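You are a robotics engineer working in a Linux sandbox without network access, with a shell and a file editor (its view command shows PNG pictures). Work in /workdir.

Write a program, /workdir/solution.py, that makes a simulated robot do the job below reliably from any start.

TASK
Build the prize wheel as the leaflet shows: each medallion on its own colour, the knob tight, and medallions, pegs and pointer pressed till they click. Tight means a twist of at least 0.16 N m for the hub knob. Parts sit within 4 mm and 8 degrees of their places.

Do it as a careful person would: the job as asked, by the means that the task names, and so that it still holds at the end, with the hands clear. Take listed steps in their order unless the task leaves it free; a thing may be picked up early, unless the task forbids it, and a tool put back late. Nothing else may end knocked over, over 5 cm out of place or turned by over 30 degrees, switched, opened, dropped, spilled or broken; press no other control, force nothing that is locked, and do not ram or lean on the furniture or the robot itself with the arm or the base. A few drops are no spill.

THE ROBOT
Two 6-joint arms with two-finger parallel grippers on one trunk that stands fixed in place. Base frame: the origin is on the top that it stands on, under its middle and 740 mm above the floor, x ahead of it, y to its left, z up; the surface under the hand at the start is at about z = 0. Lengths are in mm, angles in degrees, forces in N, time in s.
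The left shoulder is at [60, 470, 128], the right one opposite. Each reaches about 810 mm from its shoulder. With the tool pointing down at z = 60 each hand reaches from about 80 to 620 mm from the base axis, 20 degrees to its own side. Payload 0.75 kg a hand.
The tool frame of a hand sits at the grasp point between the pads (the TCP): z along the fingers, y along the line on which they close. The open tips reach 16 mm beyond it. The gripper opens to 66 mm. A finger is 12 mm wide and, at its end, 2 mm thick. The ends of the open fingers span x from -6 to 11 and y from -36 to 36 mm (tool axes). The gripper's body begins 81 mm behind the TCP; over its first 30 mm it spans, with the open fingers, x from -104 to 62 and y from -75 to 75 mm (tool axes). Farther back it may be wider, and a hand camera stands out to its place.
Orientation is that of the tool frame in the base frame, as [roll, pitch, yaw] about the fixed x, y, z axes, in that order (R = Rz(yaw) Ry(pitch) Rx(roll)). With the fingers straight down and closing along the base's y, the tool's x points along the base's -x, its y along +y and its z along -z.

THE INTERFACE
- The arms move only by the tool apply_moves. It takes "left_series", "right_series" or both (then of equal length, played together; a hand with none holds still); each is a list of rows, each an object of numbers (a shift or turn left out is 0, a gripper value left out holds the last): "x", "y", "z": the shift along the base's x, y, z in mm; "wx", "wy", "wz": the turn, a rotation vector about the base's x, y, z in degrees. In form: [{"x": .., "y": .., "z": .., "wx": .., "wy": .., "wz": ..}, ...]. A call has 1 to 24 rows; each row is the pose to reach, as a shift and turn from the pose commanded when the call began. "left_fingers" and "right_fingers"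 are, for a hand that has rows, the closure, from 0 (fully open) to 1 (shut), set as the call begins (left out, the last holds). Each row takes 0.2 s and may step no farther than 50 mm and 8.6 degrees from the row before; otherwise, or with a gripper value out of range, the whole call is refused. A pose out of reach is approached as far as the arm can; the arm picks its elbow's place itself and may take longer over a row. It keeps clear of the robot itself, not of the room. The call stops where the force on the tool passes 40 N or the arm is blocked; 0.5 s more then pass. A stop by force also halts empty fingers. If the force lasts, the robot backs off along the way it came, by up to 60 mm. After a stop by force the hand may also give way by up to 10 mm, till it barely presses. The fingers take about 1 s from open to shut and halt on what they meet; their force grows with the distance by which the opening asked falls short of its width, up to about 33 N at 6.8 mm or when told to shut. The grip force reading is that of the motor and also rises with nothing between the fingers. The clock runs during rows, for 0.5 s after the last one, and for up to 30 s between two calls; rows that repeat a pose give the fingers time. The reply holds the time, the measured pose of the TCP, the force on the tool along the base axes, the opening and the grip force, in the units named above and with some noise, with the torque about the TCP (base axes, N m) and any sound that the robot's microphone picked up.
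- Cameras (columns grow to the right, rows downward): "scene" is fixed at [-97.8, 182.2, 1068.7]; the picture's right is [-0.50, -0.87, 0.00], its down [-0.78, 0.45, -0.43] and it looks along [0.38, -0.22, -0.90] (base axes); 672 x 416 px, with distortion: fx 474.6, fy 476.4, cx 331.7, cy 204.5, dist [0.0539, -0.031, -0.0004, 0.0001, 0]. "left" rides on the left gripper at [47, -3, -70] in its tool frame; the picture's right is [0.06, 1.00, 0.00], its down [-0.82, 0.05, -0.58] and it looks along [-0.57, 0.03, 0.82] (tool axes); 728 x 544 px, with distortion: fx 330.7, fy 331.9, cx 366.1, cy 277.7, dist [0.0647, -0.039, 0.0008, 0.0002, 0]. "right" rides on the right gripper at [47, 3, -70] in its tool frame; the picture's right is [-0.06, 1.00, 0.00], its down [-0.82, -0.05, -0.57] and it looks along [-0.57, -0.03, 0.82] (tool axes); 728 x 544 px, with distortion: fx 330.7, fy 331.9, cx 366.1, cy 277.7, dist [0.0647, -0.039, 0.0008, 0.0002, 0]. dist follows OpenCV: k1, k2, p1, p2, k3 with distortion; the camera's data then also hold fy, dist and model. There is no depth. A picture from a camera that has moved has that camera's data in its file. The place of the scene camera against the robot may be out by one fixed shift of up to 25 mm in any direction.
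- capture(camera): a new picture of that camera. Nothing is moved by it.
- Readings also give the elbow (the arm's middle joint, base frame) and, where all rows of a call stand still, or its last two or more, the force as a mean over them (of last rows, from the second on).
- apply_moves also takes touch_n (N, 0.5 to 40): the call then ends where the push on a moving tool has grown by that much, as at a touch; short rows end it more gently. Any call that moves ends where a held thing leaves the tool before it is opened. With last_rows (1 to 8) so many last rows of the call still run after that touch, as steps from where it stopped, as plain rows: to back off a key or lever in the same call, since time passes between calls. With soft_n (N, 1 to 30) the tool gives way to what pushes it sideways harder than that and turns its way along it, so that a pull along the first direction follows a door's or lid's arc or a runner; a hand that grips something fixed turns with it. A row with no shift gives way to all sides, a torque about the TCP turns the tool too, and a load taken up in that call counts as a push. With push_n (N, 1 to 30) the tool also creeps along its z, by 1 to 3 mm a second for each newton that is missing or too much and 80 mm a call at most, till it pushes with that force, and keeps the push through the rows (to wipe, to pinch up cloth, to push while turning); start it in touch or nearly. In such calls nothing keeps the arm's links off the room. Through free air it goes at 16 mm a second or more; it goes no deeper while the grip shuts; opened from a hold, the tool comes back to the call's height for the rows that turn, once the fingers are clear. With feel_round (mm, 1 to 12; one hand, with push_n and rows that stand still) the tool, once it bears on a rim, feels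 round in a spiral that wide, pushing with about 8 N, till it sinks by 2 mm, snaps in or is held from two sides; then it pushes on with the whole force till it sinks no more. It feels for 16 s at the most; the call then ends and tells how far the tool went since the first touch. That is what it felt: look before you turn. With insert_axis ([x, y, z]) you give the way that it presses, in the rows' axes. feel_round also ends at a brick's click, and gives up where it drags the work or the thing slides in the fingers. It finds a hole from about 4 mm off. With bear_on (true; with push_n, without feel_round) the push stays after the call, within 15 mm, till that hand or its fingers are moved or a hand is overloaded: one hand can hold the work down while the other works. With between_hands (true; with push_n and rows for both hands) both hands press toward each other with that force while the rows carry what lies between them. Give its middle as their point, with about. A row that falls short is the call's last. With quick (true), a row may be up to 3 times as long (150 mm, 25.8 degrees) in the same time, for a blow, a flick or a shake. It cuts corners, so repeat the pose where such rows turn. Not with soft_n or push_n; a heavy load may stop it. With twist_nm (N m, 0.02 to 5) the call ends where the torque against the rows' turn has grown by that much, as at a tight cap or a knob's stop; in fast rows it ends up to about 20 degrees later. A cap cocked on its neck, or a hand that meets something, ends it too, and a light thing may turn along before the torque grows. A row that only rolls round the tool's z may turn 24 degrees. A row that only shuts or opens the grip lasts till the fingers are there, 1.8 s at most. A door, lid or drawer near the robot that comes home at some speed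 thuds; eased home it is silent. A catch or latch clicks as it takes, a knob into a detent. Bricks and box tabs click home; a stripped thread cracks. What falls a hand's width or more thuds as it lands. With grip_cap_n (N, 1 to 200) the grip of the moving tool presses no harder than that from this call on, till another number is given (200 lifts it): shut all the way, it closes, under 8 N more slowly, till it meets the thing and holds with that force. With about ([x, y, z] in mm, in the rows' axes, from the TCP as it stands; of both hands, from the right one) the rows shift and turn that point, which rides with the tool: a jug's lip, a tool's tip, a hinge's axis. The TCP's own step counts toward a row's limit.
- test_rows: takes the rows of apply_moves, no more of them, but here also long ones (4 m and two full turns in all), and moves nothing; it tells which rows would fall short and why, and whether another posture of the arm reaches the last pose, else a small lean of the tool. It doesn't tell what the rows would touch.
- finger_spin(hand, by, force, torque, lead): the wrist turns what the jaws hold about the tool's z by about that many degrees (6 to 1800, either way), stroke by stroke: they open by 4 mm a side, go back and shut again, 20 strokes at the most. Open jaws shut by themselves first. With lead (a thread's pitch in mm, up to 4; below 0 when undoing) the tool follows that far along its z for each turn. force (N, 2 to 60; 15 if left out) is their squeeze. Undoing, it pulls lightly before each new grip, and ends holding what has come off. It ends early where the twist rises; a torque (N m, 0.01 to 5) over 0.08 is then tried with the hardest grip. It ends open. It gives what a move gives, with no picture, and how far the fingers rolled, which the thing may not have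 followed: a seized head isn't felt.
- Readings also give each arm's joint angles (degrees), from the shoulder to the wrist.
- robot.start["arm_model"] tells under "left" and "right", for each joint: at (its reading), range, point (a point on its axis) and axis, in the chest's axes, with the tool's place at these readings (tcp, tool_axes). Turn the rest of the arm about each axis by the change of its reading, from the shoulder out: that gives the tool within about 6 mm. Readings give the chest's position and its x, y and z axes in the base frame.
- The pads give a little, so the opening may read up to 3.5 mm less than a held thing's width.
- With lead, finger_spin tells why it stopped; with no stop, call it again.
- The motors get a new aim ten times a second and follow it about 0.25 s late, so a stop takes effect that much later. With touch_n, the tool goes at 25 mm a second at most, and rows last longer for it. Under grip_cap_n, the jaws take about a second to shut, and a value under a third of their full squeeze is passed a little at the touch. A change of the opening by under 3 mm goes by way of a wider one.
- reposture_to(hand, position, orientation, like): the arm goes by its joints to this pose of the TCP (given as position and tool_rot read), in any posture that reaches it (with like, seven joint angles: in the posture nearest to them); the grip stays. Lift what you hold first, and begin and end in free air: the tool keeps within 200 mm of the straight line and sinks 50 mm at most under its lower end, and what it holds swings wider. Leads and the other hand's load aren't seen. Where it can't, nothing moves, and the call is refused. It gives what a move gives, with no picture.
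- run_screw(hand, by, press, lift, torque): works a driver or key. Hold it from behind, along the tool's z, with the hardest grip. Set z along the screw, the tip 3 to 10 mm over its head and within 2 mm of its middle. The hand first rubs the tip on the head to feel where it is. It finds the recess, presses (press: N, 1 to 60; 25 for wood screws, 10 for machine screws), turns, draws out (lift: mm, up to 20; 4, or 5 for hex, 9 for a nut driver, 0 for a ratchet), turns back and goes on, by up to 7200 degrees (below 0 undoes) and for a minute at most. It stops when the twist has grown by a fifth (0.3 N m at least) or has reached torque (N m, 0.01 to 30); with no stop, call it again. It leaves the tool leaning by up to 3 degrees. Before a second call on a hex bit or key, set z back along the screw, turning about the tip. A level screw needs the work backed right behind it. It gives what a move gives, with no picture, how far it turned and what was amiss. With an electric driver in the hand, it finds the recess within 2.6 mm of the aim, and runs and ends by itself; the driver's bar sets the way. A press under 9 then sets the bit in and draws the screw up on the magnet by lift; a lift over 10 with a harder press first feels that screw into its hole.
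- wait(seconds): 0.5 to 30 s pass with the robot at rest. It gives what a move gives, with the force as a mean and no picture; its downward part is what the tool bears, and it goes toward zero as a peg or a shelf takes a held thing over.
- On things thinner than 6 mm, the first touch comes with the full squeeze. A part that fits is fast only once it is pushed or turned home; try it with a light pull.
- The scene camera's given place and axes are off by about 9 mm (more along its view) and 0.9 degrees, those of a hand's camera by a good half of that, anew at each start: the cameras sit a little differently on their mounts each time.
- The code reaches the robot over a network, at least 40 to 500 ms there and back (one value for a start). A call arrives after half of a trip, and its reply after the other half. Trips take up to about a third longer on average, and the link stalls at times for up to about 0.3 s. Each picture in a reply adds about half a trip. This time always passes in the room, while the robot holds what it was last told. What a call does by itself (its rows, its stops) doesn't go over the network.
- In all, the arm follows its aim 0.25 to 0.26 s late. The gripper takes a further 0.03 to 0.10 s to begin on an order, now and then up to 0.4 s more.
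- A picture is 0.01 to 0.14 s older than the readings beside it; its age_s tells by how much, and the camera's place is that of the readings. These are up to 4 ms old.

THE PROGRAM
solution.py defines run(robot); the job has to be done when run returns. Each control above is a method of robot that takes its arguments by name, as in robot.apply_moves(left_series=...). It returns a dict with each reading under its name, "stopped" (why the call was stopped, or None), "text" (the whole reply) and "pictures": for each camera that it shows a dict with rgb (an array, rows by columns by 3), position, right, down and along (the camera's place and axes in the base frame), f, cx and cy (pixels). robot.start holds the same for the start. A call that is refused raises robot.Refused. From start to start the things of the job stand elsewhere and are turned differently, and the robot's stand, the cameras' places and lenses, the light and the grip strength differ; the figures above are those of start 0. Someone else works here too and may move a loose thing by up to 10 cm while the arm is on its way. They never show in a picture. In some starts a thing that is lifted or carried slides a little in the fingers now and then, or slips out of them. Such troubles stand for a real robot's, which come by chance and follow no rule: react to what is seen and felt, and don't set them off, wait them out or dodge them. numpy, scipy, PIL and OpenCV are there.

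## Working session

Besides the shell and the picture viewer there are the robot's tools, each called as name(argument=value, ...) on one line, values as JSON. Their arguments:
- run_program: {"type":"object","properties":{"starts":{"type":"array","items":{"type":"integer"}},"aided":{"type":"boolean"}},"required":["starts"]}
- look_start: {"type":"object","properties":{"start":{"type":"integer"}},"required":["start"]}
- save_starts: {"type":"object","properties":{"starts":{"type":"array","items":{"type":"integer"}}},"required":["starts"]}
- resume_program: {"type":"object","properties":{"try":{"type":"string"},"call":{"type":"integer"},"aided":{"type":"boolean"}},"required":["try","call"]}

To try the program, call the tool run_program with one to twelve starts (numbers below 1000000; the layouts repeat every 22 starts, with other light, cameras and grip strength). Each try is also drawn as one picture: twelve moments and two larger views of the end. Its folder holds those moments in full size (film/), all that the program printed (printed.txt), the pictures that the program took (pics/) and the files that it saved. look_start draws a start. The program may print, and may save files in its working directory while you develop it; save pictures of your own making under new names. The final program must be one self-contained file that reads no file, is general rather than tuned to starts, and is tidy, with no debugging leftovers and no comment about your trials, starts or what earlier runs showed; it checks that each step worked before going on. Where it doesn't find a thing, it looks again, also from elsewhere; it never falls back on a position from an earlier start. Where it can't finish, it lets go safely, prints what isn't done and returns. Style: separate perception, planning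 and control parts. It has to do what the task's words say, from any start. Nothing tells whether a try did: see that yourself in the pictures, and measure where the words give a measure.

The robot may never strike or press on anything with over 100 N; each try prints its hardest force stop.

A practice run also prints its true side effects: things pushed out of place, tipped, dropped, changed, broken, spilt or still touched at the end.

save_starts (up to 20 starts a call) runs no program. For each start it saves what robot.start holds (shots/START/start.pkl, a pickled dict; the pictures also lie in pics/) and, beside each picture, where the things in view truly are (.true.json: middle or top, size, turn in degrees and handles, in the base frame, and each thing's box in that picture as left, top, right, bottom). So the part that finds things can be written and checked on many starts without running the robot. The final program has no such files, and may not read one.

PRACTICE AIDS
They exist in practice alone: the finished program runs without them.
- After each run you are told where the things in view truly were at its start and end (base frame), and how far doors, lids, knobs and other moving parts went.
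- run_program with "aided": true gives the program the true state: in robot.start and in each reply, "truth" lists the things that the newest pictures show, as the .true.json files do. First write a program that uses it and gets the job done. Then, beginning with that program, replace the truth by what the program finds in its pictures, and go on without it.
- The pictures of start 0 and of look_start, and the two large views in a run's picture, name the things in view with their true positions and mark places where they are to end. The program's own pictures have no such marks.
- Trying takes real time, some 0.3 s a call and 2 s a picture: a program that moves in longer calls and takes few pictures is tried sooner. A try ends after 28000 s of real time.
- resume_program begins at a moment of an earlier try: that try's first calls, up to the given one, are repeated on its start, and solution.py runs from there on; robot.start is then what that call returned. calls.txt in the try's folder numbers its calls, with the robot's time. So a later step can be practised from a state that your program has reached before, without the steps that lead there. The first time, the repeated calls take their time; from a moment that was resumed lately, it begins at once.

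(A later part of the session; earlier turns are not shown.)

```bash
cd /workdir && cat src/i_job.py
```

```text
# =============================================================================================
# Control, second part: the job.
# =============================================================================================

class Job:
    PATIENCE = 12  # setbacks that are borne for one part
    REFITS = 6  # how often a part may have to be fitted anew
    TIGHT = .28  # N m beyond the wrist's own friction; .16 are asked
    THREAD = 1.25  # mm that the knob sinks in one turn

    def __init__(self, robot):
        self.robot, self.seeds = robot, itertools.count()
        self.arms = [Arm(robot, "left"), Arm(robot, "right")]
        self.bench = self.scene = self.before = self.hold = None
        self.tight = False

    # ----- Getting about -----

    def travel(self, arm, joints, **options):
        """Takes an arm to a posture, with the other one out of its way."""
        for other in self.arms:
            if other is not arm and joints is not arm.rest:
                self.park(other)
        if self.hold and self.hold.arm is arm:
            arm.travel(joints, self.bench.space([self.hold.part]), self.hold.load)
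            self.check_hold()
        else:
            arm.travel(joints, self.bench.space(), **options)

    def park(self, *arms):
        for arm in arms:
            if not arm.parked:
                self.travel(arm, arm.rest)

    def reach(self, arm, tool, **options):
        self.travel(arm, arm.posture(tool), **options)
        arm.settle(tool)

    def check_hold(self, leg=None):
        if not self.hold.firm:
            raise Setback(f"the {self.hold.part.shape.name} is not in the hand")
        if leg and abs(wrap(self.hold.key[1] - leg.give.key[1])) > 15:
            raise Setback(f"the {self.hold.part.shape.name} has swivelled in the hand")

    # ----- Looking -----

    def look(self, arm):
        view = arm.look()
        if self.hold and self.hold.arm is arm:
            self.check_hold()
            self.hold.sight(arm.mask(view) if self.hold.part.shape is WHEEL else view)
        return arm.mask(view)

    def overview(self):
        view = View(balanced(self.robot.capture(camera="scene")["pictures"]["scene"]))
        view.rig = self.scene = self.scene or SceneRig(view)
        view.pose = self.scene.camera(None)
        for arm in self.arms:
            for limb in arm.linkage.limbs(arm.joints):
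                view.hide_solid(limb)
        trace("look", None, view)  # DEV
        return view

    def visit(self, arm, postures):
        """Pictures from each of the postures."""
        for joints in tour(arm.joints, postures):
            self.reach(arm, arm.linkage.tool(joints), opening=WIDE_OPEN)
            yield arm.look()

    def sweep(self, area, on_top):
        """Each arm with its pictures of its share of an area; of the base too if `on_top`."""
        space, cells = self.bench.space(), self.bench.floor(area.cells(25).reshape(-1, 3))
        cells = cells[(space.distance(cells + 75 * UP) > 15) & ((cells[:, 2] < 5) | on_top)] + 10 * UP
        nearer = np.argmin(length(cells[:, None] - self.bench.shoulders), 1)
        for index, arm in sorted(enumerate(self.arms), key=lambda pair: pair[1].parked):
            if np.mean(nearer == index) > .12:
                for view in self.visit(arm, cover(arm.rig, cells[nearer == index], space, next(self.seeds))):
                    yield arm, view

    def orient(self):
        """Calibrates the cameras and arms on the large things, and finds the small parts."""
        def learn(arm, view):
            if arm not in seated and calibration.sight_fingers(view, arm.opening):
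                seated.append(arm)
            views.append(arm.mask(view))
            calibration.sight_pieces(view, 520)
            for thing, piece in zip(bench.large, calibration.pieces):
                bench.move(thing, piece.frame)

        calibration, seated, views, self.scene = Calibration(), [], [], None
        for arm in self.arms:
            arm.follow(joint_line(arm.linkage, arm.joints, arm.rest))
            arm.rig = calibration.add(HandRig(arm.linkage, arm.rig.given))
        before = self.overview()
        calibration.add(before.rig)
        calibration.sight_pieces(before)
        bench = self.bench = Bench([Thing(piece.shape, piece.guess) for piece in calibration.pieces],
                                   np.array([arm.linkage.shoulder for arm in self.arms]))
        for arm, beside in zip(self.arms, (bench.wheel, bench.tray)):
            for distances, count in (((340, 400), 1), ((200, 300), 3)):
                postures = [joints for thing in (beside, bench.base) for joints in vantages(
                    arm.rig, [thing.frame[:3, 3]], bench.space(), distances, count, next(self.seeds))]
                for view in self.visit(arm, postures):
                    learn(arm, view)
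        for arm, view in self.sweep(bench.scatter, False):
            learn(arm, view)
        for view in [before, *views]:
            view.pose = view.rig.camera(view.joints)
        if not all(piece.found for piece in calibration.pieces[:3]):
            raise Setback("not all of the kit is to be seen")
        moved = bench.review(before) + self.review()
        if any(piece.found and thing in moved for thing, piece in zip(bench.large, calibration.pieces)):
            raise Setback("something was moved during the calibration")
        self.take_stock(views, bench.scatter)

    def review(self):
        """Checks from above that the large things lie where they did. Returns those that don't."""
        self.park(*self.arms)
        return self.bench.review(self.overview(), self.hold and self.hold.part)

    def take_stock(self, views, area):
        """Notes the parts that pictures of an area show, and looks again at the doubtful ones."""
        bench, known = self.bench, self.bench.candidates
        bench.take_stock(views, area)
        for part in bench.parts:
            if part.score < SURE and part not in known and part in bench.parts:
                spot = bench.floor(part.middle[None])[0]
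                views = self.inspect(spot)
                bench.candidates.remove(part)
                if not bench.adopt(views, part.shape, spot):
                    bench.candidates.append(part)
                    bench.take_stock(views, Area(spot, 80, 80))

    def survey(self, area):
        self.take_stock([arm.mask(view) for arm, view in self.sweep(area, True)], area)

    def find(self, seats):
        """The part to fit next, looked for ever more widely if none is known."""
        def rank(part):
            way = min(length(seat.frame[:3, 3] - part.middle) for seat in seats if seat.kind is part.shape)
            return part.frame[2, 2] < .9, way

        for least, area in ((.55, self.bench.scatter), (.42, self.bench.table), (0, None)):
            parts = [part for part in self.bench.parts
                     if part.score > least and any(seat.kind is part.shape for seat in seats)]
            if parts:
                return min(parts, key=rank)
            if area:
                self.survey(area)
        raise Setback(f"no {seats[0].kind.name} is to be seen")

    def inspect(self, spot, distance=150):
        """Pictures of a spot from several sides, by the nearer hand and from as near as may be."""
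        space, arms = self.bench.space(), sorted(self.arms, key=lambda arm: length(spot - arm.linkage.shoulder))
        for way, arm in itertools.product((distance, distance + 80), arms):
            postures = all_round(arm.rig, spot + 10 * UP, space, (way, way + 80), next(self.seeds))
            trace("inspect", spot.round(), len(postures))  # DEV
            if len(postures) > 2:
                return [arm.mask(view) for view in self.visit(arm, postures)]
        return []

    def seek(self, thing):
        """Looks for the base or the wheel, from above and then from near."""
        self.review()
        self.bench.relocate(self.inspect(thing.frame[:3, 3], 260), thing)

    def miss(self, part, spot):
        """Looks for a part that has got away near a spot: first where the table looks changed."""
        bench, spot = self.bench, self.bench.floor(spot[None])[0]
        if part is bench.wheel:
            part.frame = level(spot, heading(part.frame[:, 0]))
            return self.seek(part)
        bench.candidates.remove(part)
        bench.refuted += [part] * int(part.score < SURE)
        if part.score > .55:
            self.review()
            changed = changes(self.before, self.overview(), bench.floor_map(bench.table))
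            leads = [lead for lead in changed if 15 < length((lead - part.middle)[:2]) and bench.is_open(lead)]
            if not any(bench.adopt(self.inspect(lead), part.shape, lead) for lead in leads[:3] + [spot]):
                self.survey(Area(spot, 150, 150))

    # ----- Handling -----

    def pick(self, part, grasp):
        arm, kind = grasp.arm, part.shape
        self.reach(arm, lifted(arm.linkage, grasp.tool, HOVER), opening=grasp.opening)
        floor = carry(part.frame, kind.corners)[:, 2].min()
        estimate, planned = examined(self.look(arm), part), replace(part)
        if not estimate:
            self.miss(part, part.middle)
            raise Setback(f"the {kind.name} is not where it was seen")
        for attempt in range(3):
            part.frame = estimate.frame
            goal = brought(grasp.tool, planned.frame, part.frame, kind)
            if length(part.middle - planned.middle) > 7 or length(gap(goal, grasp.tool)[3:]) > 14:
                raise Setback(f"the {kind.name} lies otherwise than it seemed to")
            standoff = max(5.5 - lowest(grasp.tool, grasp.opening) + floor, 0)
            poised = shifted(goal, UP * standoff)
            if attempt and length((arm.tip - carry(poised, GRIP)) * [1, 1, .5]) < 1.5:
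                break
            if not attempt:
                arm.glide(shifted(poised, 2 * UP), 9)
            arm.settle(poised, 1)
            estimate = estimate.loosened(arm.tool, WOBBLE).refined(self.look(arm), kind)
            trace("closer", part, estimate)  # DEV
            if estimate.share < .15:
                raise Setback(f"the {kind.name} is not between the fingers")
        if arm.tip[2] > carry(goal, GRIP)[2] + 1:
            arm.sink(arm.tip[2] - carry(goal, GRIP)[2], 1.5, 3)
        arm.grip()
        self.hold = Hold(part, grasp, inverse(arm.tool) @ estimate.frame)
        self.check_hold()
        arm.rise(HOVER)
        self.check_hold()

    def set_down(self, leg):
        """Sets the held part on a free spot."""
        hold, arm = self.hold, self.hold.arm
        self.reach(arm, shifted(leg.give.tool, UP * HOVER))
        self.look(arm)
        self.check_hold(leg)
        goal = hold.bringing(leg.give.tool, leg.stop.frame)
        arm.glide(arm.over(goal, STANDOFF + 2), 9)
        arm.settle(arm.over(goal, STANDOFF), 2)
        arm.sink(arm.tip[2] - carry(goal, GRIP)[2] + 2.5, 1, STANDOFF - 3)
        self.let_go(leg.give.opening)
        hold.part.frame = brought(hold.part.frame, hold.part.frame, leg.stop.frame, hold.part.shape)

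    def let_go(self, opening):
        hold, arm = self.hold, self.hold.arm
        self.check_hold()
        hold.part.frame, self.hold = arm.tool @ hold.frame, None
        arm.release(opening)
        arm.rise(HOVER)

    def sight_seat(self, arm, seat, tolerance=15):
        """Looks at a seat, notes where its holder lies, and returns the seat's estimate."""
        expected = seat.expected()
        target = seat.sighted(self.look(arm), expected)
        if not target.share:
            self.seek(seat.holder)
            raise Setback(f"the seat of the {seat.kind.name} is not to be seen")
        self.bench.move(seat.holder, target.frame @ inverse(seat.place))
        if length(gap(target.frame, expected.frame)[:3]) > tolerance:
            raise Setback(f"the seat of the {seat.kind.name} has moved")
        return target

    def line_up(self, leg, target, bias):
        """Poises the held part over its seat. Returns the seat's estimate and the tool's pose
        with the part home."""
        seat, hold, arm = leg.stop.seat, self.hold, self.hold.arm
        for attempt in range(4):
            self.check_hold(leg)
            home = hold.bringing(leg.give.tool, shifted(target.frame, bias))
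            poised = arm.over(shifted(home, UP * seat.entry), seat.lead + STANDOFF)
            way = carry(poised, hold.frame[:3, 3]) - carry(arm.tool, hold.frame[:3, 3])
            trace("line_up", hold, target, way)  # DEV
            if attempt == 3 or length(way * [1, 1, .2]) < 1 and length(gap(poised, arm.tool)[3:]) < 3:
                return target, home
            if length(way) > 6 or length(gap(poised, arm.tool)[3:]) > 3:
                arm.glide(shifted(poised, 3 * UP), 10)
            arm.settle(poised, .75, hold.frame[:3, 3])
            target = seat.sighted(self.look(arm), target)

    def insert(self, leg, target):
        """Puts the held part in its seat."""
        seat, part, arm = leg.stop.seat, self.hold.part, self.hold.arm
        finish = self.press if seat.clicks else self.screw if seat.kind is KNOB else self.slide
        for attempt, aside in enumerate((0, 0, 1.3, -1.3)):
            target, home = self.line_up(leg, target, unit(arm.tool[:3, 0] * [1, 1, 0]) * aside)
            height = carry(home, GRIP)[2]
            if finish(arm, seat, home, arm.tip[2] - height - seat.entry, attempt):
                self.let_go(leg.give.opening)
                if finish == self.slide:
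                    self.confirm(arm, part, target)
                return self.bench.fill(seat, part)
            arm.relax()
            arm.rise(height + seat.entry + seat.lead + STANDOFF + 10 - arm.tip[2])
            arm.settle(arm.tool)
            target = seat.sighted(self.look(arm), target.loosened(seat.holder.frame, 1.5, 1.5, .1, .1, .1, 2))
        raise Setback(f"the {seat.kind.name} does not go in")

    def press(self, arm, seat, home, air, attempt):
        """Presses a part into its seat. Tells if it clicked, or at least stands upright in there.
        A peg would stand just as deep beside its socket, so it has to click."""
        clicks = arm.clicks
        left = arm.sink(air + seat.entry + 6, 6 + attempt, air - 2)
        if arm.clicks == clicks and left < 6 + seat.entry / 3 and seat.kind is PEG:
            arm.sink(max(left, 2), 12)
        if arm.clicks > clicks or left > 6 + seat.entry / 3 or seat.kind is PEG:
            return arm.clicks > clicks
        arm.relax()
        self.look(arm)
        return (arm.tool @ self.hold.frame)[2, 2] > .99

    @staticmethod
    def slide(arm, seat, home, air, attempt):
        """Starts a part gently on its pin and, if it goes on, lowers it all the way."""
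        if arm.sink(air + 8, 3 + attempt, air - seat.lead - 2) > 3:
            return False
        arm.glide(shifted(home, 4 * UP), 5)
        arm.sink(max(arm.tip[2] - carry(home, GRIP)[2], 0) + 1.5, 2.5)
        return True

    def screw(self, arm, seat, home, air, attempt):
        """Starts the knob on its thread. Tells if it then holds against a light pull."""
        return (arm.sink(air + 5, 2.5, air - 2) > 1
                and self.stroke(arm, carry(arm.tool, self.hold.frame[:3, 3]))
                and arm.sink(-9, 2.5) > 3)

    def stroke(self, arm, axis):
        """Turns the knob clockwise about its axis. Tells if it ran freely all the way."""
        tool, turns = arm.tool, np.linspace(0, STROKE / 2 - arm.joints[5], 47)[1:]
        path = [shifted(turned(tool, -UP * turn, axis), -UP * self.THREAD * turn / 360) for turn in turns]
        return arm.follow(map(arm.posture, path), twist_nm=.2)

    def confirm(self, arm, part, target):
        """Makes sure with a picture that a part lies on its seat."""
        turn = heading(part.frame[:, 0]) - heading(target.frame[:, 0])
        guess = target.at(level((0, 0, 0), turn)).loosened(target.frame, 2, 2, 2, 1, 1, 3)
        seen = guess.refined(self.look(arm), part.shape, 10)
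        trace("confirm", part, seen, guess)  # DEV
        if seen.share < .25 or length(gap(seen.frame, guess.frame)[:3]) > 4.5:
            self.miss(part, part.middle)
            raise Setback(f"the {part.shape.name} does not lie on its seat")
        if part is self.bench.wheel:
            part.frame = level([*seen.frame[:2, 3], 34], heading(seen.frame[:, 0]))

    # ----- Work on the fitted parts -----

    def tighten(self, seat):
        """Turns the knob, stroke by stroke, till it withstands a fresh grip too."""
        def grasp():
            return shifted(tool, (knob.frame[:3, 3] - carry(tool, GRIP)) * [1, 1, 0])

        arm, tool = wrench(self.arms, seat)
        opening, free, idle = 2 * KNOB.radius + 22, True, []
        self.reach(arm, shifted(tool, 25 * UP), opening=opening)
        knob = self.sight_seat(arm, seat).at(pose(3 * UP)).loosened(seat.frame, 0, 0, 3, 0, 0, 0)
        arm.glide(shifted(grasp(), 3 * UP), 9)
        for _ in range(14):
            for _ in range(3):
                arm.settle(grasp(), 1)
                seen = knob.loosened(knob.frame, 2, 2, 1, .3, .3, .1).refined(self.look(arm), KNOB)
                trace("knob", round(seen.share, 2), seen.frame[:3, 3], arm.tip)  # DEV
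                knob = seen if seen.share > .3 else knob
                if length(gap(grasp(), arm.tool)[:2]) < 1.5:
                    break
            arm.grip()
            if not arm.holds(KNOB):
                arm.release(opening)
                if seen.share < .3:
                    return self.undo(seat)
                raise Setback("the knob slid out of the fingers")
            if not free and self.withstands(arm, np.median(idle)):
                self.tight = True
                arm.play([arm.command] * 4, opening=opening)
                arm.rise(HOVER)
                return True
            free = self.stroke(arm, knob.frame[:3, 3])
            knob = replace(knob, frame=shifted(knob.frame, (arm.tip - knob.frame[:3, 3]) * [1, 1, 0]))
            arm.release(opening)
            arm.spin(arm.posture(grasp())[5] - arm.joints[5] - 2)
            idle.append(abs(arm.torque))
        raise Setback("the knob does not get tight")

    def withstands(self, arm, idle):
        """Twists the knob on a little at a time. Tells if the twist rose to that of a tight knob."""
        for _ in range(10):
            arm.spin(3)
            if arm.torque - idle > self.TIGHT:
                print(f"the knob is twisted tight with {arm.torque - idle:.2f} N m")
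                return True
        return False

    @property
    def unclicked(self):
        """How many of the fitted parts, by the sounds so far, have still to click home."""
        return (sum(seat.filled and seat.clicks for seat in self.bench.seats)
                - sum(arm.clicks for arm in self.arms))

    def push_home(self, seat, force):
        """Presses on a fitted part with the shut fingers."""
        arm, tool = thumb(self.bench.space(), self.arms, seat)
        before = seat.frame
        self.reach(arm, shifted(tool, UP * HOVER), opening=FORK)
        tool = shifted(tool, gap(self.sight_seat(arm, seat).frame, before)[:3])
        arm.glide(arm.over(tool, STANDOFF + 6), 9, opening=0)
        arm.settle(arm.over(tool, STANDOFF + 3), 1)
        air = arm.tip[2] - carry(tool, GRIP)[2]
        arm.sink(air + 7, force, air - 3)
        arm.relax()
        arm.rise(HOVER)

    def secure(self, seat):
        """Presses the part in a seat, and then its neighbours, till no click is missing."""
        fitted = sorted((other for other in self.bench.seats if other.filled and other.clicks),
                        key=lambda other: length(gap(other.frame, seat.frame)[:3]))
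        for other, force in [(seat, 10)] + [(other, 15) for other in fitted[:3]]:
            if self.unclicked > 0:
                self.push_home(other, force)
        return self.unclicked <= 0 or self.undo(seat)

    def undo(self, seat):
        """Counts a part that cannot be made fast as loose again, to be fitted anew."""
        print(f"the {seat.kind.name} has to be fitted anew")
        self.recover()
        self.bench.empty(seat)
        return True

    def turn_wheel(self, aim, tolerance):
        """Turns the wheel to a heading by a medallion, with the open fingers as a fork."""
        def remaining():
            return wrap(aim - heading(wheel.frame[:, 0]))

        wheel, turn = self.bench.wheel, wrap(aim - heading(self.bench.wheel.frame[:, 0]))
        if abs(turn) > tolerance:
            free = [arm for arm in self.arms if not self.hold or arm is not self.hold.arm]
            arm, seat, place, share = fork(self.bench, free, turn)
            self.reach(arm, shifted(wheel.frame @ place, UP * HOVER), opening=FORK)
            self.sight_seat(arm, seat)
            turn = share * (turn + wrap(remaining() - turn))
            arm.glide(shifted(wheel.frame @ place, 2 * UP), 9)
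            arm.settle(wheel.frame @ place, 2)
            angles = np.linspace(0, turn + 2.5 * np.sign(turn), int(abs(turn) / 6) + 4)
            path = [arm.posture(wheel.frame @ level((0, 0, 0), angle) @ place) for angle in angles]
            wheel.frame = wheel.frame @ level((0, 0, 0), turn)
            arm.follow(path, opening=31)
            arm.release(FORK)
            arm.rise(HOVER)
            self.sight_seat(arm, seat)
            self.secure(seat)
        return abs(remaining()) <= tolerance

    # ----- The sequence -----

    def carry_on(self, part, seats, setbacks):
        """Brings a part one leg nearer to a seat, or into it."""
        leg, turn = Planner(self.bench, self.arms, part, seats, self.hold, setbacks).next_leg()
        trace("leg", part, leg, turn)  # DEV
        if turn:
            return self.turn_wheel(heading(self.bench.wheel.frame[:, 0]) + turn, min(abs(turn) / 2, 12))
        arm, seat, target = leg.give.arm, leg.stop.seat, None
        if not self.hold:  # against this picture, a part that gets away will stand out
            self.park(*self.arms)
            self.before = self.overview()
        if seat and part.shape is WHEEL:  # once in the hand, the wheel hides the axle
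            target = seat.expected()
            if not self.hold:
                self.reach(arm, lookout(leg.give.tool, seat))
                target = self.sight_seat(arm, seat)
        if not self.hold:
            self.pick(part, leg.take)
        if seat:
            self.reach(arm, lookout(leg.give.tool, seat))
            if target:
                self.look(arm)
            self.insert(leg, target or self.sight_seat(arm, seat))
        else:
            self.set_down(leg)

    def recover(self):
        """Brings the hands clear after a setback, and looks for a part that has got away."""
        lost = self.hold if self.hold and not self.hold.firm else None
        if lost:
            lost.arm.release(max(lost.grasp.opening, lost.arm.opening + 8))
        for arm in self.arms:
            height = 100 + (self.hold.part.shape.pinch if self.hold else 0)
            if arm.tip[2] < height:
                arm.relax()
                arm.rise(height - arm.tip[2])
        if lost:
            self.hold = None
            self.miss(lost.part, lost.arm.tip)

    def persist(self, action):
        """Repeats an action, which is told the number of setbacks so far, till it says it is done."""
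        setbacks = troubled = 0
        for _ in range(2 * self.PATIENCE):
            try:
                if troubled:
                    self.recover()
                troubled = False
                if action(setbacks):
                    return
            except (Setback, self.robot.Refused) as setback:
                print("setback:", setback)
                trace("setback", setback)  # DEV
                setbacks, troubled = setbacks + (3 if isinstance(setback, Obstruction) else 1), True
                if setbacks >= self.PATIENCE:
                    break
        raise Setback("too many setbacks")

    def fit_one(self, seats):
        """Fills one of the seats."""
        def advance(setbacks):
            nonlocal part, since
            if part in self.bench.candidates and setbacks > since + 2 and not self.hold:
                self.miss(part, part.middle)
            if part not in self.bench.candidates:
                part, since = self.find(seats), setbacks
            self.carry_on(part, [seat for seat in seats if seat.kind is part.shape], setbacks)
            return any(seat.filled for seat in seats)

        part, since = None, 0
        self.persist(advance)
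        seat = next(seat for seat in seats if seat.filled)
        if seat.kind is KNOB:
            self.persist(lambda setbacks: self.tighten(seat))
            self.persist(lambda setbacks: self.review() or True)  # the wheel may have turned along
        elif seat.clicks:
            self.persist(lambda setbacks: self.secure(seat))

    def home(self, tolerance):
        """Turns the wheel's red sector to the pointer's post, as the leaflet shows it."""
        self.persist(lambda setbacks: any(self.turn_wheel(heading(self.bench.base.frame[:, 0]), limit)
                                          for limit in np.linspace(tolerance, 6.5, 4)))

    def build(self):
        self.persist(lambda setbacks: self.orient() or True)
        for _ in range(len(self.bench.seats) + self.REFITS):
            empty = self.bench.due
            if not empty:
                break
            trace("checkpoint", self, empty)  # DEV
            if empty[0].kind is SPACER:
                self.home(3)
            self.fit_one(empty)
        self.persist(lambda setbacks: self.review() or True)
        self.home(6)

    def withdraw(self):
        """Sets down whatever is still in a hand, and brings both hands clear."""
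        if self.hold:
            self.set_down(Planner(self.bench, self.arms, self.hold.part, [], self.hold, 0).refuge())
        if self.bench:
            self.park(*self.arms)
        return True

    def arrears(self):
        """What is not done."""
        if not self.bench:
            return ["the kit was not found, so nothing is built"]
        return ([f"a {seat.kind.name} is not fitted" for seat in self.bench.seats if not seat.filled]
                + ["the knob is not tight"] * (not self.tight)
                + ["a part has not clicked home"] * max(self.unclicked, 0))


def run(robot):
    job = Job(robot)
    for task in (job.build, job.recover, lambda: job.persist(lambda setbacks: job.withdraw())):
        try:
            task()
        except (Setback, robot.Refused) as setback:
            print("gave up:", setback)
    for arrear in job.arrears():
        print("not done:", arrear)
    if not job.arrears():
        print("the prize wheel is built")
```

```bash
cd /workdir && cat src/h_control.py src/f_bench.py
```

```text
# =============================================================================================
# Control, first part: moving one arm.
# =============================================================================================

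class Arm:
    """One arm, moved in true (calibrated) coordinates, with its sag and friction allowed for."""

    STIFFNESS = 2900  # of the shoulder, in N mm for each degree
    SHOULDER, SPIN = np.eye(6)[[1, 5]]

    def __init__(self, robot, side):
        self.robot, self.side = robot, side
        self.linkage = Linkage(robot.start["arm_model"][side], robot.start["chest position"])
        self.rest = REST + np.sign(self.linkage.shoulder[1]) * np.array([18, 0, 0, 0, 0, 18])
        self.clicks = self.shakes = 0
        self.take(robot.start)
        camera = View(robot.start["pictures"][side]).pose
        self.rig = HandRig(self.linkage, inverse(self.linkage.tool(self.readings)) @ camera)
        self.command = self.balance

    def take(self, reply):
        axes = Rotation.from_euler("xyz", reply[self.side + "_tool_rot"], degrees=True).as_matrix()
        angles = np.array(reply[self.side + "_joint angles"])[Linkage.MOVING] * self.linkage.signs
        self.readings = self.linkage.sharpen(angles, pose(reply[self.side + "_position"], axes))
        self.opening, self.torque = reply[self.side + "_opening"], reply[self.side + "_torque"][2]
        for line in reply["text"].splitlines():
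            if line.startswith("heard"):  # a part snaps home, and pops as it comes loose again
                self.clicks += line.count("snap") - line.count("pop")

    @property
    def joints(self):
        return self.readings + self.rig.error(self.readings)

    @property
    def balance(self):
        """The command under which the arm would stay as it is and push on nothing."""
        return self.rig.order(self.joints)

    @property
    def tool(self):
        return self.linkage.tool(self.joints)

    @property
    def tip(self):
        return carry(self.tool, GRIP)

    @property
    def parked(self):
        return np.abs(self.joints - self.rest).max() < 10

    @property
    def reach(self):
        return length((self.tip - self.linkage.shoulder)[:2])

    def holds(self, kind):
        return -4.5 < self.opening - 2 * kind.radius < .6

    def friction(self, joints):
        """The degrees by which each joint trails; the shoulder's grow with its load."""
        reach = length((self.linkage.tool(joints)[:3, 3] - self.linkage.shoulder)[:2])
        return np.array([.22, max(reach, 280) / 680, .48, .19, .15, .4])

    def posture(self, tool):
        joints = self.linkage.solve(tool)
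        if joints is None:
            raise Setback(f"the {self.side} arm does not reach")
        return joints

    def play(self, orders, opening=None, **options):
        """One call of the robot, through commanded joint angles. Returns why it stopped, if so."""
        origin, rows = self.linkage.tool(self.command), [np.zeros(6)]
        for order in orders:
            row = gap(self.linkage.tool(order), origin)
            if length(row[3:] - rows[-1][3:]) > 180:
                row[3:] -= 360 * unit(row[3:])
            rows.append(row)
        options[self.side + "_series"] = [dict(zip(("x", "y", "z", "wx", "wy", "wz"), row.tolist()))
                                          for row in rows[1:]]
        if opening is not None:
            options[self.side + "_fingers"] = float(np.clip(1 - opening / WIDE_OPEN, 0, 1))
        reply = self.robot.apply_moves(**options)
        self.take(reply)
        self.command = self.balance if reply["stopped"] else orders[-1]
        trace("play", self)  # DEV
        if reply["stopped"] and not ("twist_nm" in options and "torque" in reply["stopped"]):
            raise (Setback if "left the tool" in reply["stopped"] else Obstruction)(reply["stopped"])
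        return reply["stopped"]

    def follow(self, path, **options):
        """Runs through true joint angles, each led by its friction. Tells if it got to the end."""
        orders, lead, last, self.shakes = [self.command], np.zeros(6), self.joints, 0
        for joints in path:
            lead, last = np.clip(lead + (joints - last) / .04, -1, 1), joints
            order = self.rig.order(joints) + self.friction(joints) * lead
            orders += joint_line(self.linkage, orders[-1], order, 48, 8.2)
        for first in range(1, len(orders), 24):
            if self.play(orders[first:first + 24], **options):
                return False
            lag = gap(self.linkage.tool(self.command), self.linkage.tool(self.balance))
            if length(lag[:3]) > 35:
                self.command = self.balance
                raise Obstruction(f"the {self.side} arm was held up")
        trace("follow", self, last)  # DEV
        return True

    def shake(self, order):
        """Commands joint angles with a fading tremor, which frees the joints from their friction."""
        tremor = np.outer([-2.2, 2, -1.8, 1.55, -1.3, 1.1, 0], self.friction(order) * [1, 1, -1, 1, -1, 1])
        self.play(joint_line(self.linkage, self.command, order, 12, 3) + list(order + tremor))

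    def settle(self, goal, tolerance=np.inf, point=GRIP):
        """Brings a point of the tool to rest within a tolerance of where it is in a nearby pose."""
        joints, mended = self.posture(goal), np.zeros(6)
        for attempt in range(8):
            self.shake(self.rig.order(joints))
            miss = length((carry(self.tool, point) - carry(goal, point)) * [1, 1, .3])
            trace("settle", carry(self.tool, point) - carry(goal, point))  # DEV
            if attempt > 2 and miss > 3.5:
                self.command = self.command - mended
                raise Setback(f"the {self.side} hand does not get to its place")
            self.shakes += 1
            mending = (self.joints - joints) / min(self.shakes + .6, 5)
            self.command, mended = self.command + mending, mended + mending
            if miss < tolerance * (1 + attempt / 6):
                break

    def travel(self, goal, space, load=np.zeros((0, 4)), **options):
        body = np.vstack([hand_body(round(options.get("opening", self.opening))), load])
        self.follow(route(self.linkage, self.joints, goal, space, body), **options)

    def glide(self, goal, stride=15.0, **options):
        """Moves the tool straight to a pose."""
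        self.follow([self.posture(tool) for tool in line(self.tool, goal, stride)], **options)

    def rise(self, height, **options):
        """Moves the tool straight up, as far as the arm reaches."""
        path = map(self.linkage.solve, line(self.tool, lifted(self.linkage, self.tool, height), 12))
        self.follow([joints for joints in path if joints is not None], **options)

    def over(self, goal, height):
        """The pose, so high over a goal, from which `sink` leads to it."""
        reach = length((carry(goal, GRIP) - self.linkage.shoulder)[:2])
        return self.linkage.tool(self.posture(goal) - self.SHOULDER * np.degrees(height / reach))

    def sink(self, depth, force, free=0.0):
        """Moves the hand down (or up) till it has gone so far, pushes so hard, or something clicks.

        Only the shoulder moves, so friction holds the other joints true. The first `free` mm are
        known to be clear. Returns the way that is left."""
        reach, friction = self.reach, self.friction(self.joints)[1]
        way, aim, clicks = np.sign(depth), self.tip[2] - depth, self.clicks
        for _ in range(16):
            left = way * (self.tip[2] - aim)
            push = way * (self.command - self.balance)[1] - friction
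            spare = .2 + force * reach / self.STIFFNESS - max(push, 0)
            trace("sink", left, push * self.STIFFNESS / reach)  # DEV
            if left < .8 or spare < .1 or self.clicks > clicks:
                break
            stride = min(np.degrees(left / reach), np.degrees(free / reach) + min(spare, .6))
            turn, free = way * (max(-push, 0) + max(stride, .15)) * self.SHOULDER, 0
            self.play([self.command + turn * share for share in (.33, .66, 1, 1)])
        return left

    def grip(self):
        self.play([self.command], opening=0)
        self.play([self.command] * 2)

    def relax(self):
        """Ceases to push."""
        self.play(joint_line(self.linkage, self.command, self.balance, 12, 3))

    def release(self, opening):
        self.relax()
        self.play([self.command] * 4, opening=opening)

    def spin(self, angle):
        """Turns the hand clockwise about its own axis."""
        turns = np.linspace(0, angle, int(abs(angle) / 20) + 2)[1:, None]
        self.play(list(self.command + turns * self.SPIN))

    def look(self):
        view = View(self.robot.capture(camera=self.side)["pictures"][self.side])
        view.rig, view.joints = self.rig, self.readings
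        view.pose = self.rig.camera(self.readings)
        trace("look", self, view)  # DEV
        return view

    def mask(self, view):
        for outline in Fingers(self.opening).sides:
            view.hide(carry(self.tool, outline), 3)
        return view


# =============================================================================================
# Perception, fourth part: what is known about the bench and about the part in the hand.
# =============================================================================================

class Setback(Exception):
    """A step did not go as planned."""


class Obstruction(Setback):
    """An arm ran into something."""


class Space:
    """The table and the obstacles on it, given as pairs of a frame and its blocks."""

    def __init__(self, groups):
        rows = [(inverse(frame @ block.frame @ pose(UP * block.height / 2))[:3],
                 (block.half_x, block.half_y, block.height / 2), block.corner)
                for frame, blocks in groups for block in blocks]
        self.frames, self.halves, self.corners = map(np.float32, zip(*rows))

    def distance(self, points, stretch=1):
        """From each point to the nearest obstacle, negative inside, with heights stretched."""
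        beyond = np.abs(self.frames[..., :3] @ np.float32(points).T + self.frames[..., 3:])
        x, y, z = (beyond - self.halves[..., None]).transpose(1, 0, 2)
        corner = self.corners[:, None]
        aside = self.joined(x + corner, y + corner) - corner
        return np.minimum(self.joined(aside, z * stretch).min(0), points[:, 2] * stretch)

    @staticmethod
    def joined(a, b):
        return np.where(np.minimum(a, b) > 0, np.sqrt(a * a + b * b), np.maximum(a, b))

    def clearance(self, tool, body, stretch=1):
        """The least distance to a body on the tool, given as rows of point and radius."""
        return np.min(self.distance(carry(tool, body[:, :3]), stretch) - body[:, 3])


@dataclass(eq=False)
class Seat:
    """The place of a part on its holder, the base or the wheel."""
    kind: Kind
    holder: Thing
    place: np.ndarray
    entry: float  # how far above its place the part begins to fit closely
    guides: list  # shapes on the holder, with their places, that show where the seat is
    lead: float = 0.0  # how far a thinner tip stands out above the entry
    lean: float = 20.0  # the hand's best lean
    clicks: bool = False
    filled: bool = False

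    @property
    def frame(self):
        return self.holder.frame @ self.place

    def expected(self):
        turn = 3 if isinstance(self.holder.shape, Wheel) else 1
        return Estimate(self.holder.frame, variances(3, 3, 1.5, .5, .5, turn)).at(self.place)

    def sighted(self, view, estimate):
        """An estimate of the seat with what a picture adds; its share is 0 if that is nothing.

        A piece of the base's outline can mislead, so a surprise there needs a guide's support."""
        holder = replace(estimate, share=0).loosened(view.pose, WOBBLE).at(inverse(self.place))
        fit = recognise(view, self.holder.shape, holder.frame, holder.covariance)
        if fit:
            found, supported = self.guided(view, holder.updated(fit))
            surprise = length(gap(found.frame, estimate.frame)[:3])
            if supported or surprise < 3 or isinstance(self.holder.shape, Wheel):
                return found
        return self.guided(view, holder)[0]

    def guided(self, view, holder):
        """The seat's estimate from its holder's and from the guides, and whether any was seen."""
        supported = False
        for shape, place in self.guides:
            guide = holder.at(place).loosened(holder.frame @ place, .5, .5, .3, .1, .1, .1)
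            if in_sight(view, shape, guide.frame) > 60:
                guide = guide.refined(view, shape, 10)
                trace("guide", shape, view, guide, holder.at(place))  # DEV
                if guide.share > .35:
                    holder, supported = guide.at(inverse(place)), True
        return holder.at(self.place), supported


class Bench:
    """The large things, the loose parts, and the seats in the leaflet's steps."""

    def __init__(self, things, shoulders):
        self.base, self.tray, self.wheel, self.wheel_tray, self.leaflet = self.large = things
        self.shoulders, self.candidates, self.refuted = shoulders, [self.wheel], []
        self.fixtures = [drum((0, 0, 0), 48, 130), drum((0, 0, 0), 35, 600)]
        for foot in shoulders * [1, 1, 0]:
            self.fixtures += [drum(foot, 108, 22), drum(foot, 72, 160)]
        wall, lamp = self.leaflet.frame[0, 3] + 175, shoulders[0, 1] + 140  # behind and left of the table
        self.fixtures += [Block(pose([wall + 200, 0, 0]), 200, 900, 900),
                          Block(pose([0, lamp + 200, 0]), 900, 200, 900)]
        self.unseen = [Block(np.eye(4), 900, 900, SPACER.height)]  # till the parts are found
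        axle, sockets = (AXLE, AXLE_AT), [pose(top - 8 * UP) for top in WHEEL.sockets]
        self.steps = [
            [Seat(BEARING, self.base, AXLE_AT, 42, [axle], lead=10)],
            [Seat(WHEEL, self.base, shifted(AXLE_AT, 12 * UP), 30, [(BEARING, AXLE_AT), axle],
                  lead=10, lean=0)],
            [Seat(KNOB, self.wheel, pose(33 * UP), 7, [], lean=0)],
            [Seat(kind, self.wheel, pose(top - 7 * UP), 7, [], clicks=True)
             for kind, top in zip(MEDALLIONS, WHEEL.rings)],
            [Seat(PEG, self.wheel, place, 8, [(SOCKET, place)], clicks=True) for place in sockets],
            [Seat(SPACER, self.base, POST_AT, 68, [(POST, POST_AT)], lead=1)],
            [Seat(POINTER, self.base, POST_AT @ level(58 * UP, 180), 10, [(SPACER, POST_AT)],
                  lead=1, lean=10, clicks=True)]]
        self.seats = sum(self.steps, [])

    @property
    def mounted(self):
        return self.steps[1][0].filled

    @property
    def due(self):
        """The empty seats of the first step that has any."""
        return next(filter(None, ([seat for seat in step if not seat.filled] for step in self.steps)), [])

    @property
    def handles(self):
        """The fitted medallions, by which the wheel can be turned."""
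        return [seat for seat in self.seats if seat.filled and seat.kind in MEDALLIONS]

    @property
    def fitted(self):
        return [Thing(seat.kind, seat.frame) for seat in self.seats if seat.filled]

    @property
    def parts(self):
        """Of each kind, the likeliest candidates: as many as are still to be fitted."""
        wanted = [seat.kind for seat in self.seats if not seat.filled]
        ranked = sorted(self.candidates, key=lambda part: -part.score)
        return [part for kind in dict.fromkeys(wanted)
                for part in [part for part in ranked if part.shape is kind][:wanted.count(kind)]]

    @property
    def scatter(self):
        """The area about the parts tray and the base, in which the parts are looked for first."""
        return Area(self.tray.frame[:3, 3] + [-10, 80, 0], 290, 390)

    @property
    def table(self):
        """The area before the leaflet that the hands can search."""
        return Area(self.leaflet.frame[:3, 3] * [1, 0, 0] - [240, 0, 0], 340, 570)

    def space(self, without=()):
        things = [thing for thing in dict.fromkeys(self.large + self.parts) if thing not in without]
        return Space([(np.eye(4), self.fixtures + self.unseen)]
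                     + [(thing.frame, thing.shape.blocks) for thing in things]
                     + [(seat.frame, seat.kind.blocks) for seat in self.seats
                        if seat.filled and seat.kind is not WHEEL])

    def floor(self, points):
        """The points moved up or down to the surface on which a part would rest there."""
        heights = np.zeros(len(points))
        for plate in (self.tray, self.wheel_tray, self.base):
            local = np.abs(carry(inverse(plate.frame), points))
            heights[np.all(local[:, :2] < plate.shape.size[:2], 1)] = plate.shape.floor
        if self.mounted:
            hub = self.wheel.frame[:3, 3]
            heights[length((points - hub)[:, :2]) < WHEEL.RADIUS] = hub[2] + 8
        return np.c_[points[:, :2], heights]

    def is_open(self, spot):
        """Tells if a spot lies in the open, not under the leaflet or the robot."""
        return self.space().distance(spot[None] + 100 * UP)[0] > 0

    def floor_map(self, area):
        cells = area.cells(4)
        return self.floor(cells.reshape(-1, 3)).reshape(cells.shape)

    def move(self, thing, frame):
        """Notes where a large thing lies; the base and the wheel on it move together."""
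        frame = level([*frame[:2, 3], thing.frame[2, 3]], heading(frame[:, 0]))
        if self.mounted and thing is self.base:
            self.wheel.frame = frame @ inverse(thing.frame) @ self.wheel.frame
        if self.mounted and thing is self.wheel:
            self.base.frame = shifted(self.base.frame, gap(frame, thing.frame)[:3])
        thing.frame = frame

    def review(self, view, held=None):
        """Follows the large things in the scene camera's picture. Returns those that were moved."""
        moved = []
        for thing in self.large:
            near, far = (recognise(view, thing.shape, thing.frame, variances(way, way, 1, .1, .1, turn))
                         for way, turn in ((2, 1), (50, 90 if thing is self.wheel else 15)))
            fit = far if far and (not near or far.matched > 1.2 * near.matched) else near
            if fit and thing is not held:
                change = gap(fit.frame, thing.frame)
                if length(change[:2]) + abs(change[5]) > 7:
                    moved.append(thing)
                    self.move(thing, fit.frame)
        return moved

    def relocate(self, views, thing):
        """Follows the base or the wheel in a hand's pictures. The loose wheel may lie tilted."""
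        loose = thing is self.wheel and not self.mounted
        doubt = variances(40, 40, (12, 8, 8) if loose else (1, .5, .5), 60 if thing is self.wheel else 15)
        fits = filter(None, (recognise(view, thing.shape, thing.frame, doubt) for view in views))
        fit = max(fits, key=lambda fit: fit.matched, default=None)
        if fit and loose:
            thing.frame = fit.frame
        elif fit:
            self.move(thing, fit.frame)

    def fill(self, seat, part):
        seat.filled = True
        self.candidates.remove(part)
        self.reshape_wheel()

    def empty(self, seat):
        seat.filled = False
        self.candidates.append(Thing(seat.kind, seat.frame))
        self.reshape_wheel()

    def reshape_wheel(self):
        fitted = [(carry(seat.place, UP * seat.kind.height), seat.kind.radius + 1)
                  for seat in self.seats if seat.filled and seat.holder is self.wheel]
        self.wheel.shape = Wheel(fitted) if fitted else WHEEL

    def take_stock(self, views, area):
        """Puts what the pictures show in an area in place of the candidates there."""
        wanted, self.unseen = {seat.kind for seat in self.seats if not seat.filled}, []
        space = self.space([part for part in self.candidates if part is not self.wheel])
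        found = list(detect(views, [kind for kind in KINDS if kind in wanted], self.floor_map(area), space))
        for part, other in itertools.product(found, self.refuted):
            if part.shape is other.shape and length(offset(part.frame, other.frame)[:5]) < 20:
                part.score *= .75
        for part in self.candidates:
            shown = sum(visible(view, part.middle[None], space)[0] for view in views)
            if part is self.wheel or shown < 2 or not area.holds(part.middle):
                found.append(part)
        self.candidates = distinct(found, self.fitted)

    def adopt(self, views, kind, spot):
        """Adds a part that close pictures of a spot show for sure. Tells if there is one."""
        spots = [np.r_[spot[:2], floor] for floor in np.unique(self.floor(spot + spokes(8) * 10)[:, 2])]
        for merit, frame in sorted(scrutinise(views, kind, spots) if views else (), key=lambda way: -way[0]):
            part = Thing(kind, frame)
            if merit > .6 and self.is_new(part) and (frame[2, 2] < -.7 or locate(views, kind, frame, 0)[0] > .3):
                part.frame = settled(kind, frame, self.floor(part.middle[None])[0, 2])
                trace("adopt", part, merit)  # DEV
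                self.candidates = distinct([part, *self.candidates], [])
                return True
        return False

    def is_new(self, part):
        known = self.fitted + [other for other in self.parts if other.score > .55]
        return all(length(part.middle - other.middle) > other.shape.radius + 4 for other in known)


@dataclass
class Area:
    """A rectangle of the table."""
    middle: np.ndarray
    half_x: float
    half_y: float

    def cells(self, pitch):
        xs, ys = (np.arange(-half, half + 1, pitch) for half in (self.half_x, self.half_y))
        return (grid(xs, ys) + [*self.middle[:2], 0]).reshape(len(xs), len(ys), 3)

    def holds(self, point):
        """Tells if a point lies well inside."""
        return np.all(np.abs(point - self.middle)[:2] + 50 < (self.half_x, self.half_y))


def examined(view, part):
    """A close look at a part that should rest as it was seen before: its estimate, or None."""
    if part.shape is WHEEL:
        guess = Estimate(part.frame, variances(4, 4, 2, .7, .7, 4))
        fit = recognise(view, WHEEL, guess.frame, guess.covariance)
        return fit and guess.updated(fit)
    lying, inverted = abs(part.frame[2, 2]) < .9, part.frame[2, 2] < -.7
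    turns = range(-20, 21, 10) if lying or part.shape is POINTER else [0]
    score, frame = max((locate([view], part.shape, turned(part.frame, UP * turn, part.middle), 10)
                        for turn in turns), key=lambda option: option[0])
    if inverted and part.shape in MEDALLIONS:  # its colour hardly shows
        score, frame = .4, part.frame
    tilt = 7 if lying else 1
    guess = Estimate(frame, np.eye(6) / 100).loosened(
        pose(carry(frame, UP * part.shape.height / 2)), 1.5, 1.5, 1.2, tilt, tilt, 7)
    estimate = guess.refined(view, part.shape, 10)
    trace("examined", part, view, score, estimate)  # DEV
    return estimate if score > .35 and score + estimate.share > .85 else None


class Hold:
    """How a part sits in the fingers: its pose in the tool frame."""

    SEATED = (.8, .3, .8, .7, 3, 2)
    SLIPPED = (3.5, .3, 3.5, 1, 10, 5)

    def __init__(self, part, grasp, frame):
        self.part, self.grasp, self.arm = part, grasp, grasp.arm
        axis, pinched = frame[:3, 2], carry(frame, UP * part.shape.pinch)
        clamped = turned(frame, swing(axis, axis * [1, 0, 1]), pinched)
        self.guess = self.frame = shifted(clamped, pinched * [0, -1, 0])

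    @property
    def firm(self):
        return self.arm.holds(self.part.shape)

    @property
    def key(self):
        """The key of the grasp, changed if the part has swivelled far between the fingers."""
        side, pitch, spin = self.grasp.key
        actual = heading(self.frame[[2, 0], 2] * -1)
        return side, round(actual, -1) if abs(wrap(actual - pitch)) > 16 else pitch, spin

    @property
    def load(self):
        corners = carry(self.frame, self.part.shape.corners[::3])
        return np.c_[corners, np.zeros(len(corners))]

    def bringing(self, tool, target):
        """The pose near `tool` in which the hand has the part at a target."""
        return brought(tool, tool @ self.frame, target, self.part.shape)

    def sight(self, view):
        """Measures the part in a picture, then hides it there."""
        tool, kind = self.arm.tool, self.part.shape
        guess, pinch = Estimate(tool @ self.guess, np.eye(6) / 100), tool @ pose(GRIP)
        seated, slipped = (guess.loosened(pinch, doubt).refined(view, kind, count)
                           for doubt, count in ((self.SEATED, 4), (self.SLIPPED, 16)))
        for angle in (20, -20, 40, -40, 60, -60) if seated.share < .65 and kind is not WHEEL else ():
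            guess.frame = turned(tool @ self.guess, tool[:3, 1] * angle, pinch[:3, 3])
            slipped = max(slipped, guess.loosened(pinch, self.SLIPPED).refined(view, kind, 8),
                          key=lambda estimate: estimate.share)
        trace("hold", self, view, seated, slipped)  # DEV
        self.frame = inverse(tool) @ seated.frame
        if slipped.share > seated.share + .1:
            self.guess = self.frame = inverse(tool) @ slipped.frame
        for corners, _ in kind.solids:
            view.hide_solid(carry(tool @ self.frame, corners))
```

```bash
cd /workdir && cat src/e_parts.py; cat dev/ed.py
```

```text
# =============================================================================================
# Perception, third part: finding the small parts.
# =============================================================================================

SURE = .7  # the score above which a part needs no second look


def resting(kind, middle, yaw, tilt):
    """The pose of a part that stands (tilt 0), lies (90) or is upside down (180) on a spot."""
    frame = level(middle, yaw) @ pose(axes=rot([tilt, 0, 0])) @ pose(-UP * kind.height / 2)
    return shifted(frame, UP * (middle[2] - carry(frame, kind.corners)[:, 2].min()))


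def match(view, kind, frame, shifts):
    """How well a picture shows a part at a pose after each shift, from 0 to 1.

    The part's colour has to fill its outline, and to end there in an edge on every side."""
    eye, middle = carry(inverse(frame), view.eye), carry(frame, UP * kind.height / 2)
    moves = (view.project(middle + shifts) - view.project(middle))[:, None]
    scores, sides = [], []
    for rows, (corners, colour) in zip(kind.outlines(eye, 2.5), kind.solids):
        if rows.shape[1]:
            pixels, normals, _ = view.across(carry(frame, rows[0]), *(rows[1:] @ frame[:3, :3].T))
            normals *= max(view.focal[0] / length(eye) / 1.4, 1)
            core = (pixels + view.project(carry(frame, corners.mean(0)))) / 2
            inner, outer = (tone(sample(view.rgb, pixels + d * normals + moves)) for d in (-2, 1))
            inside, outside = (sample(view.likeness[colour], places + moves) / np.float32(255)
                               for places in (core, pixels + 3 * normals))
            scores.append([np.minimum(length(inner - outer) / .18, 1) * (1 - .6 * outside), inside])
            sides.append(np.maximum(unit(normals) @ spokes(8)[:, :2].T, 0) ** 4 + 1e-3)
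    (edge, inside), sides = np.dstack(scores), np.vstack(sides)
    return np.prod(edge @ sides / sides.sum(0), 1) ** (1 / 8) * np.minimum(.25 + inside.mean(1), 1)


def locate(views, kind, frame, reach):
    """The best score over several pictures, and the pose for it, within `reach` on the level."""
    steps = np.arange(-reach, reach + .1, 1.25)
    shifts, scores = grid(steps, steps), []
    for view in views:
        score = match(view, kind, frame, shifts).reshape(len(steps), -1)
        scores.append((.2 * score + .8 * maximum_filter(score, 3)).ravel())
    scores = np.sum(scores, 0) / (len(views) + .2)
    return scores.max(), shifted(frame, shifts[scores.argmax()])


def visible(view, points, space):
    """Which points a picture shows from near enough, with nothing large in the way."""
    sights = view.eye - points
    seen = view.shows(view.project(points)) & (length(sights) < 400) & (unit(sights)[:, 2] > .45)
    for way in (6, 16, 32, 60, 100):
        seen[seen] = space.distance((points + unit(sights) * way)[seen]) > 0
    return seen


def identify(views, kind, spot):
    """The best score and pose for a part near a spot on the floor, however it rests there."""
    found = []
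    for tilt in (0, 90, 180):
        reach = 15 if kind is KNOB else 12.5 if tilt == 90 else 7.5
        found += [locate(views, kind, resting(kind, spot, yaw, tilt), reach)
                  for yaw in range(0, 360, 15 if tilt == 90 or kind is POINTER else 360)]
        best = max(found, key=lambda option: option[0] * (1 + .04 * option[1][2, 2]))
        if not .15 < best[0] < .75 or kind in (POINTER, BEARING):
            break
    return best


def peaks(cells, strength, least, apart):
    chosen = (strength == maximum_filter(strength, apart)) & (strength > least)
    return cells[chosen][np.argsort(-strength[chosen])]


def blobs(views, kind, cells, seen):
    """The cells of a 4 mm map above which a patch of a part's colour stands out, best first."""
    points, strength = cells.reshape(-1, 3), 0
    for rise in (min(kind.radius, .6 * kind.height), .7 * kind.height):
        total = np.zeros(len(points))
        for view, shown in zip(views, seen):
            pixels = view.project(points[shown] + UP * rise)
            total[shown] += sample(view.likeness[kind.colour], pixels)
        layer = (total / (np.sum(seen, 0) + .3) / 255).reshape(cells.shape[:2])
        for size in (.8, 1.6, 3.2):
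            strength = np.maximum(strength, gaussian_filter(layer, size) - gaussian_filter(layer, 4 * size))
    return peaks(cells, strength, .2, 5)


def changes(before, after, cells):
    """The cells of a 4 mm map at which two pictures of the scene camera differ, best first."""
    old, new = (tone(cv2.GaussianBlur(view.rgb, (0, 0), .8)) for view in (before, after))
    change = (new - old) * (before.clear & after.clear)[..., None]
    layer = sample(length(change - cv2.GaussianBlur(change, (0, 0), 12)), after.project(cells + 8 * UP))
    return peaks(cells, gaussian_filter(layer, 1.8) - gaussian_filter(layer, 6), .06, 11)


def right_way_up(view, kind, frame):
    """Tells the ends of a stubby part apart: a medallion has a painted cap on a brass foot, and
    the knob is bored from below. Positive if a picture agrees with the pose, negative if not."""
    def painted(points):
        pixels = view.project(carry(frame, points))
        paint, brass = (sample(view.likeness[colour], pixels).mean() for colour in (kind.colour, "brass"))
        return (paint - brass) / 255

    eye, out, total = carry(inverse(frame), view.eye), spokes(24), 0
    for z, side in ((0, -1), (kind.height, 1)):
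        facing = unit(eye - UP * z)[2] * side > .25
        if kind is KNOB and facing:
            bore = Edges(out * 4.3 + UP * z, np.cross(UP, out), out)
            total -= side * evidence(view, frame, bore, 2)[2].max(1).mean()
        if kind in MEDALLIONS:
            flank = out[out[:, :2] @ unit(eye[:2]) > .6] * kind.radius + UP * (z - 3.5 * side)
            total += side * (painted(flank) + 2 * facing * painted(out * 7 + UP * z)) / 3
    return total


def scrutinise(views, kind, spots):
    """Ways in which a part may rest, however tilted, about spots that several pictures show from
    near. For each, its merit (chiefly the share of its edges that are seen) and its pose."""
    tilts = range(-135 if kind is POINTER else 0, 91 if kind in (BEARING, SPACER) else 181, 45)
    centred = pose([-.4 * kind.corners[:, 0].max() * (kind is POINTER), 0, 0])
    guesses = [locate(views, kind, resting(kind, spot, yaw, tilt) @ centred, 20)
               for spot in spots for tilt in tilts
               for yaw in range(0, 360, 30 if tilt % 180 or kind is POINTER else 360)]
    for _, frame in sorted(guesses, key=lambda guess: -guess[0])[:38 * len(spots)]:
        middle = pose(carry(frame, UP * kind.height / 2))
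        for doubt in np.outer([1, .5], [2.5, 2.5, 3, 15, 15, 15]):
            estimate, shares = Estimate(frame, np.eye(6) / 100).loosened(middle, doubt), []
            for view in views:
                estimate = estimate.loosened(frame, 1, 1, 1, .3, .3, .3).refined(view, kind, 1)
                frame = estimate.frame
                shares.append((estimate.share, right_way_up(view, kind, frame)))
        share, upright = np.mean(shares, 0)
        yield share + .3 * upright, frame


def settled(kind, frame, floor):
    """A measured pose, made level and set on the floor if it is nearly so."""
    axis = frame[:3, 2]
    square = unit(axis * (UP if abs(axis[2]) > .7 else 1 - UP))
    if axis @ square > .99:
        frame = turned(frame, swing(axis, square), carry(frame, UP * kind.height / 2))
    air = carry(frame, kind.corners)[:, 2].min() - floor
    return shifted(frame, -UP * air) if abs(air) < 5 else frame


@dataclass(eq=False)
class Thing:
    """Something on the table, with the score of its detection."""
    shape: object
    frame: np.ndarray
    score: float = 1.0

    @property
    def middle(self):
        return carry(self.frame, UP * self.shape.height / 2)


def detect(views, kinds, cells, space):
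    """Whatever looks like one of the parts on a map of the floor."""
    seen = [visible(view, cells.reshape(-1, 3) + 9 * UP, space) for view in views]
    for kind in kinds:
        for spot in blobs(views, kind, cells, seen)[:30 if kind is PEG else 14]:
            around = spot + lathe((kind.radius, 6), (kind.radius, kind.height))[::4]
            shown = {view: visible(view, around, space).mean() for view in views}
            useful = sorted((view for view in views if shown[view] > .7),
                            key=lambda view: length(view.eye - spot) / shown[view] ** 2)[:5]
            if useful:
                score, frame = identify(useful, kind, spot)
                least = .33 if spot[2] < 10 else .5  # the wheel's own fittings resemble parts
                if score > least and space.distance(carry(frame, kind.corners) + 4 * UP).min() > -6:
                    toppled = frame[2, 2] < .9 and kind is not PEG  # which only a close look makes sure
                    yield Thing(kind, frame, score * (SURE if toppled else 1))


def distinct(things, taken):
    """The things, best first, without those that overlap a better one or a place that is taken."""
    def apart(one, other):
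        axes = [carry(thing.frame, np.outer([.15, .5, .85], UP * thing.shape.height)) for thing in (one, other)]
        return length((axes[0] - axes[1][:, None])[..., :2]).min() / (one.shape.radius + other.shape.radius)

    kept = []
    for thing in sorted(things, key=lambda thing: -thing.score):
        if (all(apart(thing, other) > .9 for other in kept) and
                all(length(thing.middle - other.middle) > 18 for other in taken)):
            kept.append(thing)
    return kept
import glob
def sub(old,new,count=1):
    hits=[(f,open(f).read()) for f in sorted(glob.glob('/workdir/src/*.py'))+['/workdir/dev/hook.py']]
    hits=[(f,s) for f,s in hits if old in s]
    n=sum(s.count(old) for f,s in hits)
    assert n==count, (n,old[:80])
    for f,s in hits: open(f,'w').write(s.replace(old,new))
def block(first,until,new):
    """replace from `first` up to (not including) `until`"""
    hits=[(f,open(f).read()) for f in sorted(glob.glob('/workdir/src/*.py'))+['/workdir/dev/hook.py']]
    hits=[(f,s) for f,s in hits if first in s]; assert len(hits)==1 and hits[0][1].count(first)==1,(len(hits),first)
    f,s=hits[0]; a=s.index(first); b=s.index(until,a+len(first)) if until else len(s)
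    open(f,'w').write(s[:a]+new+s[b:])
```

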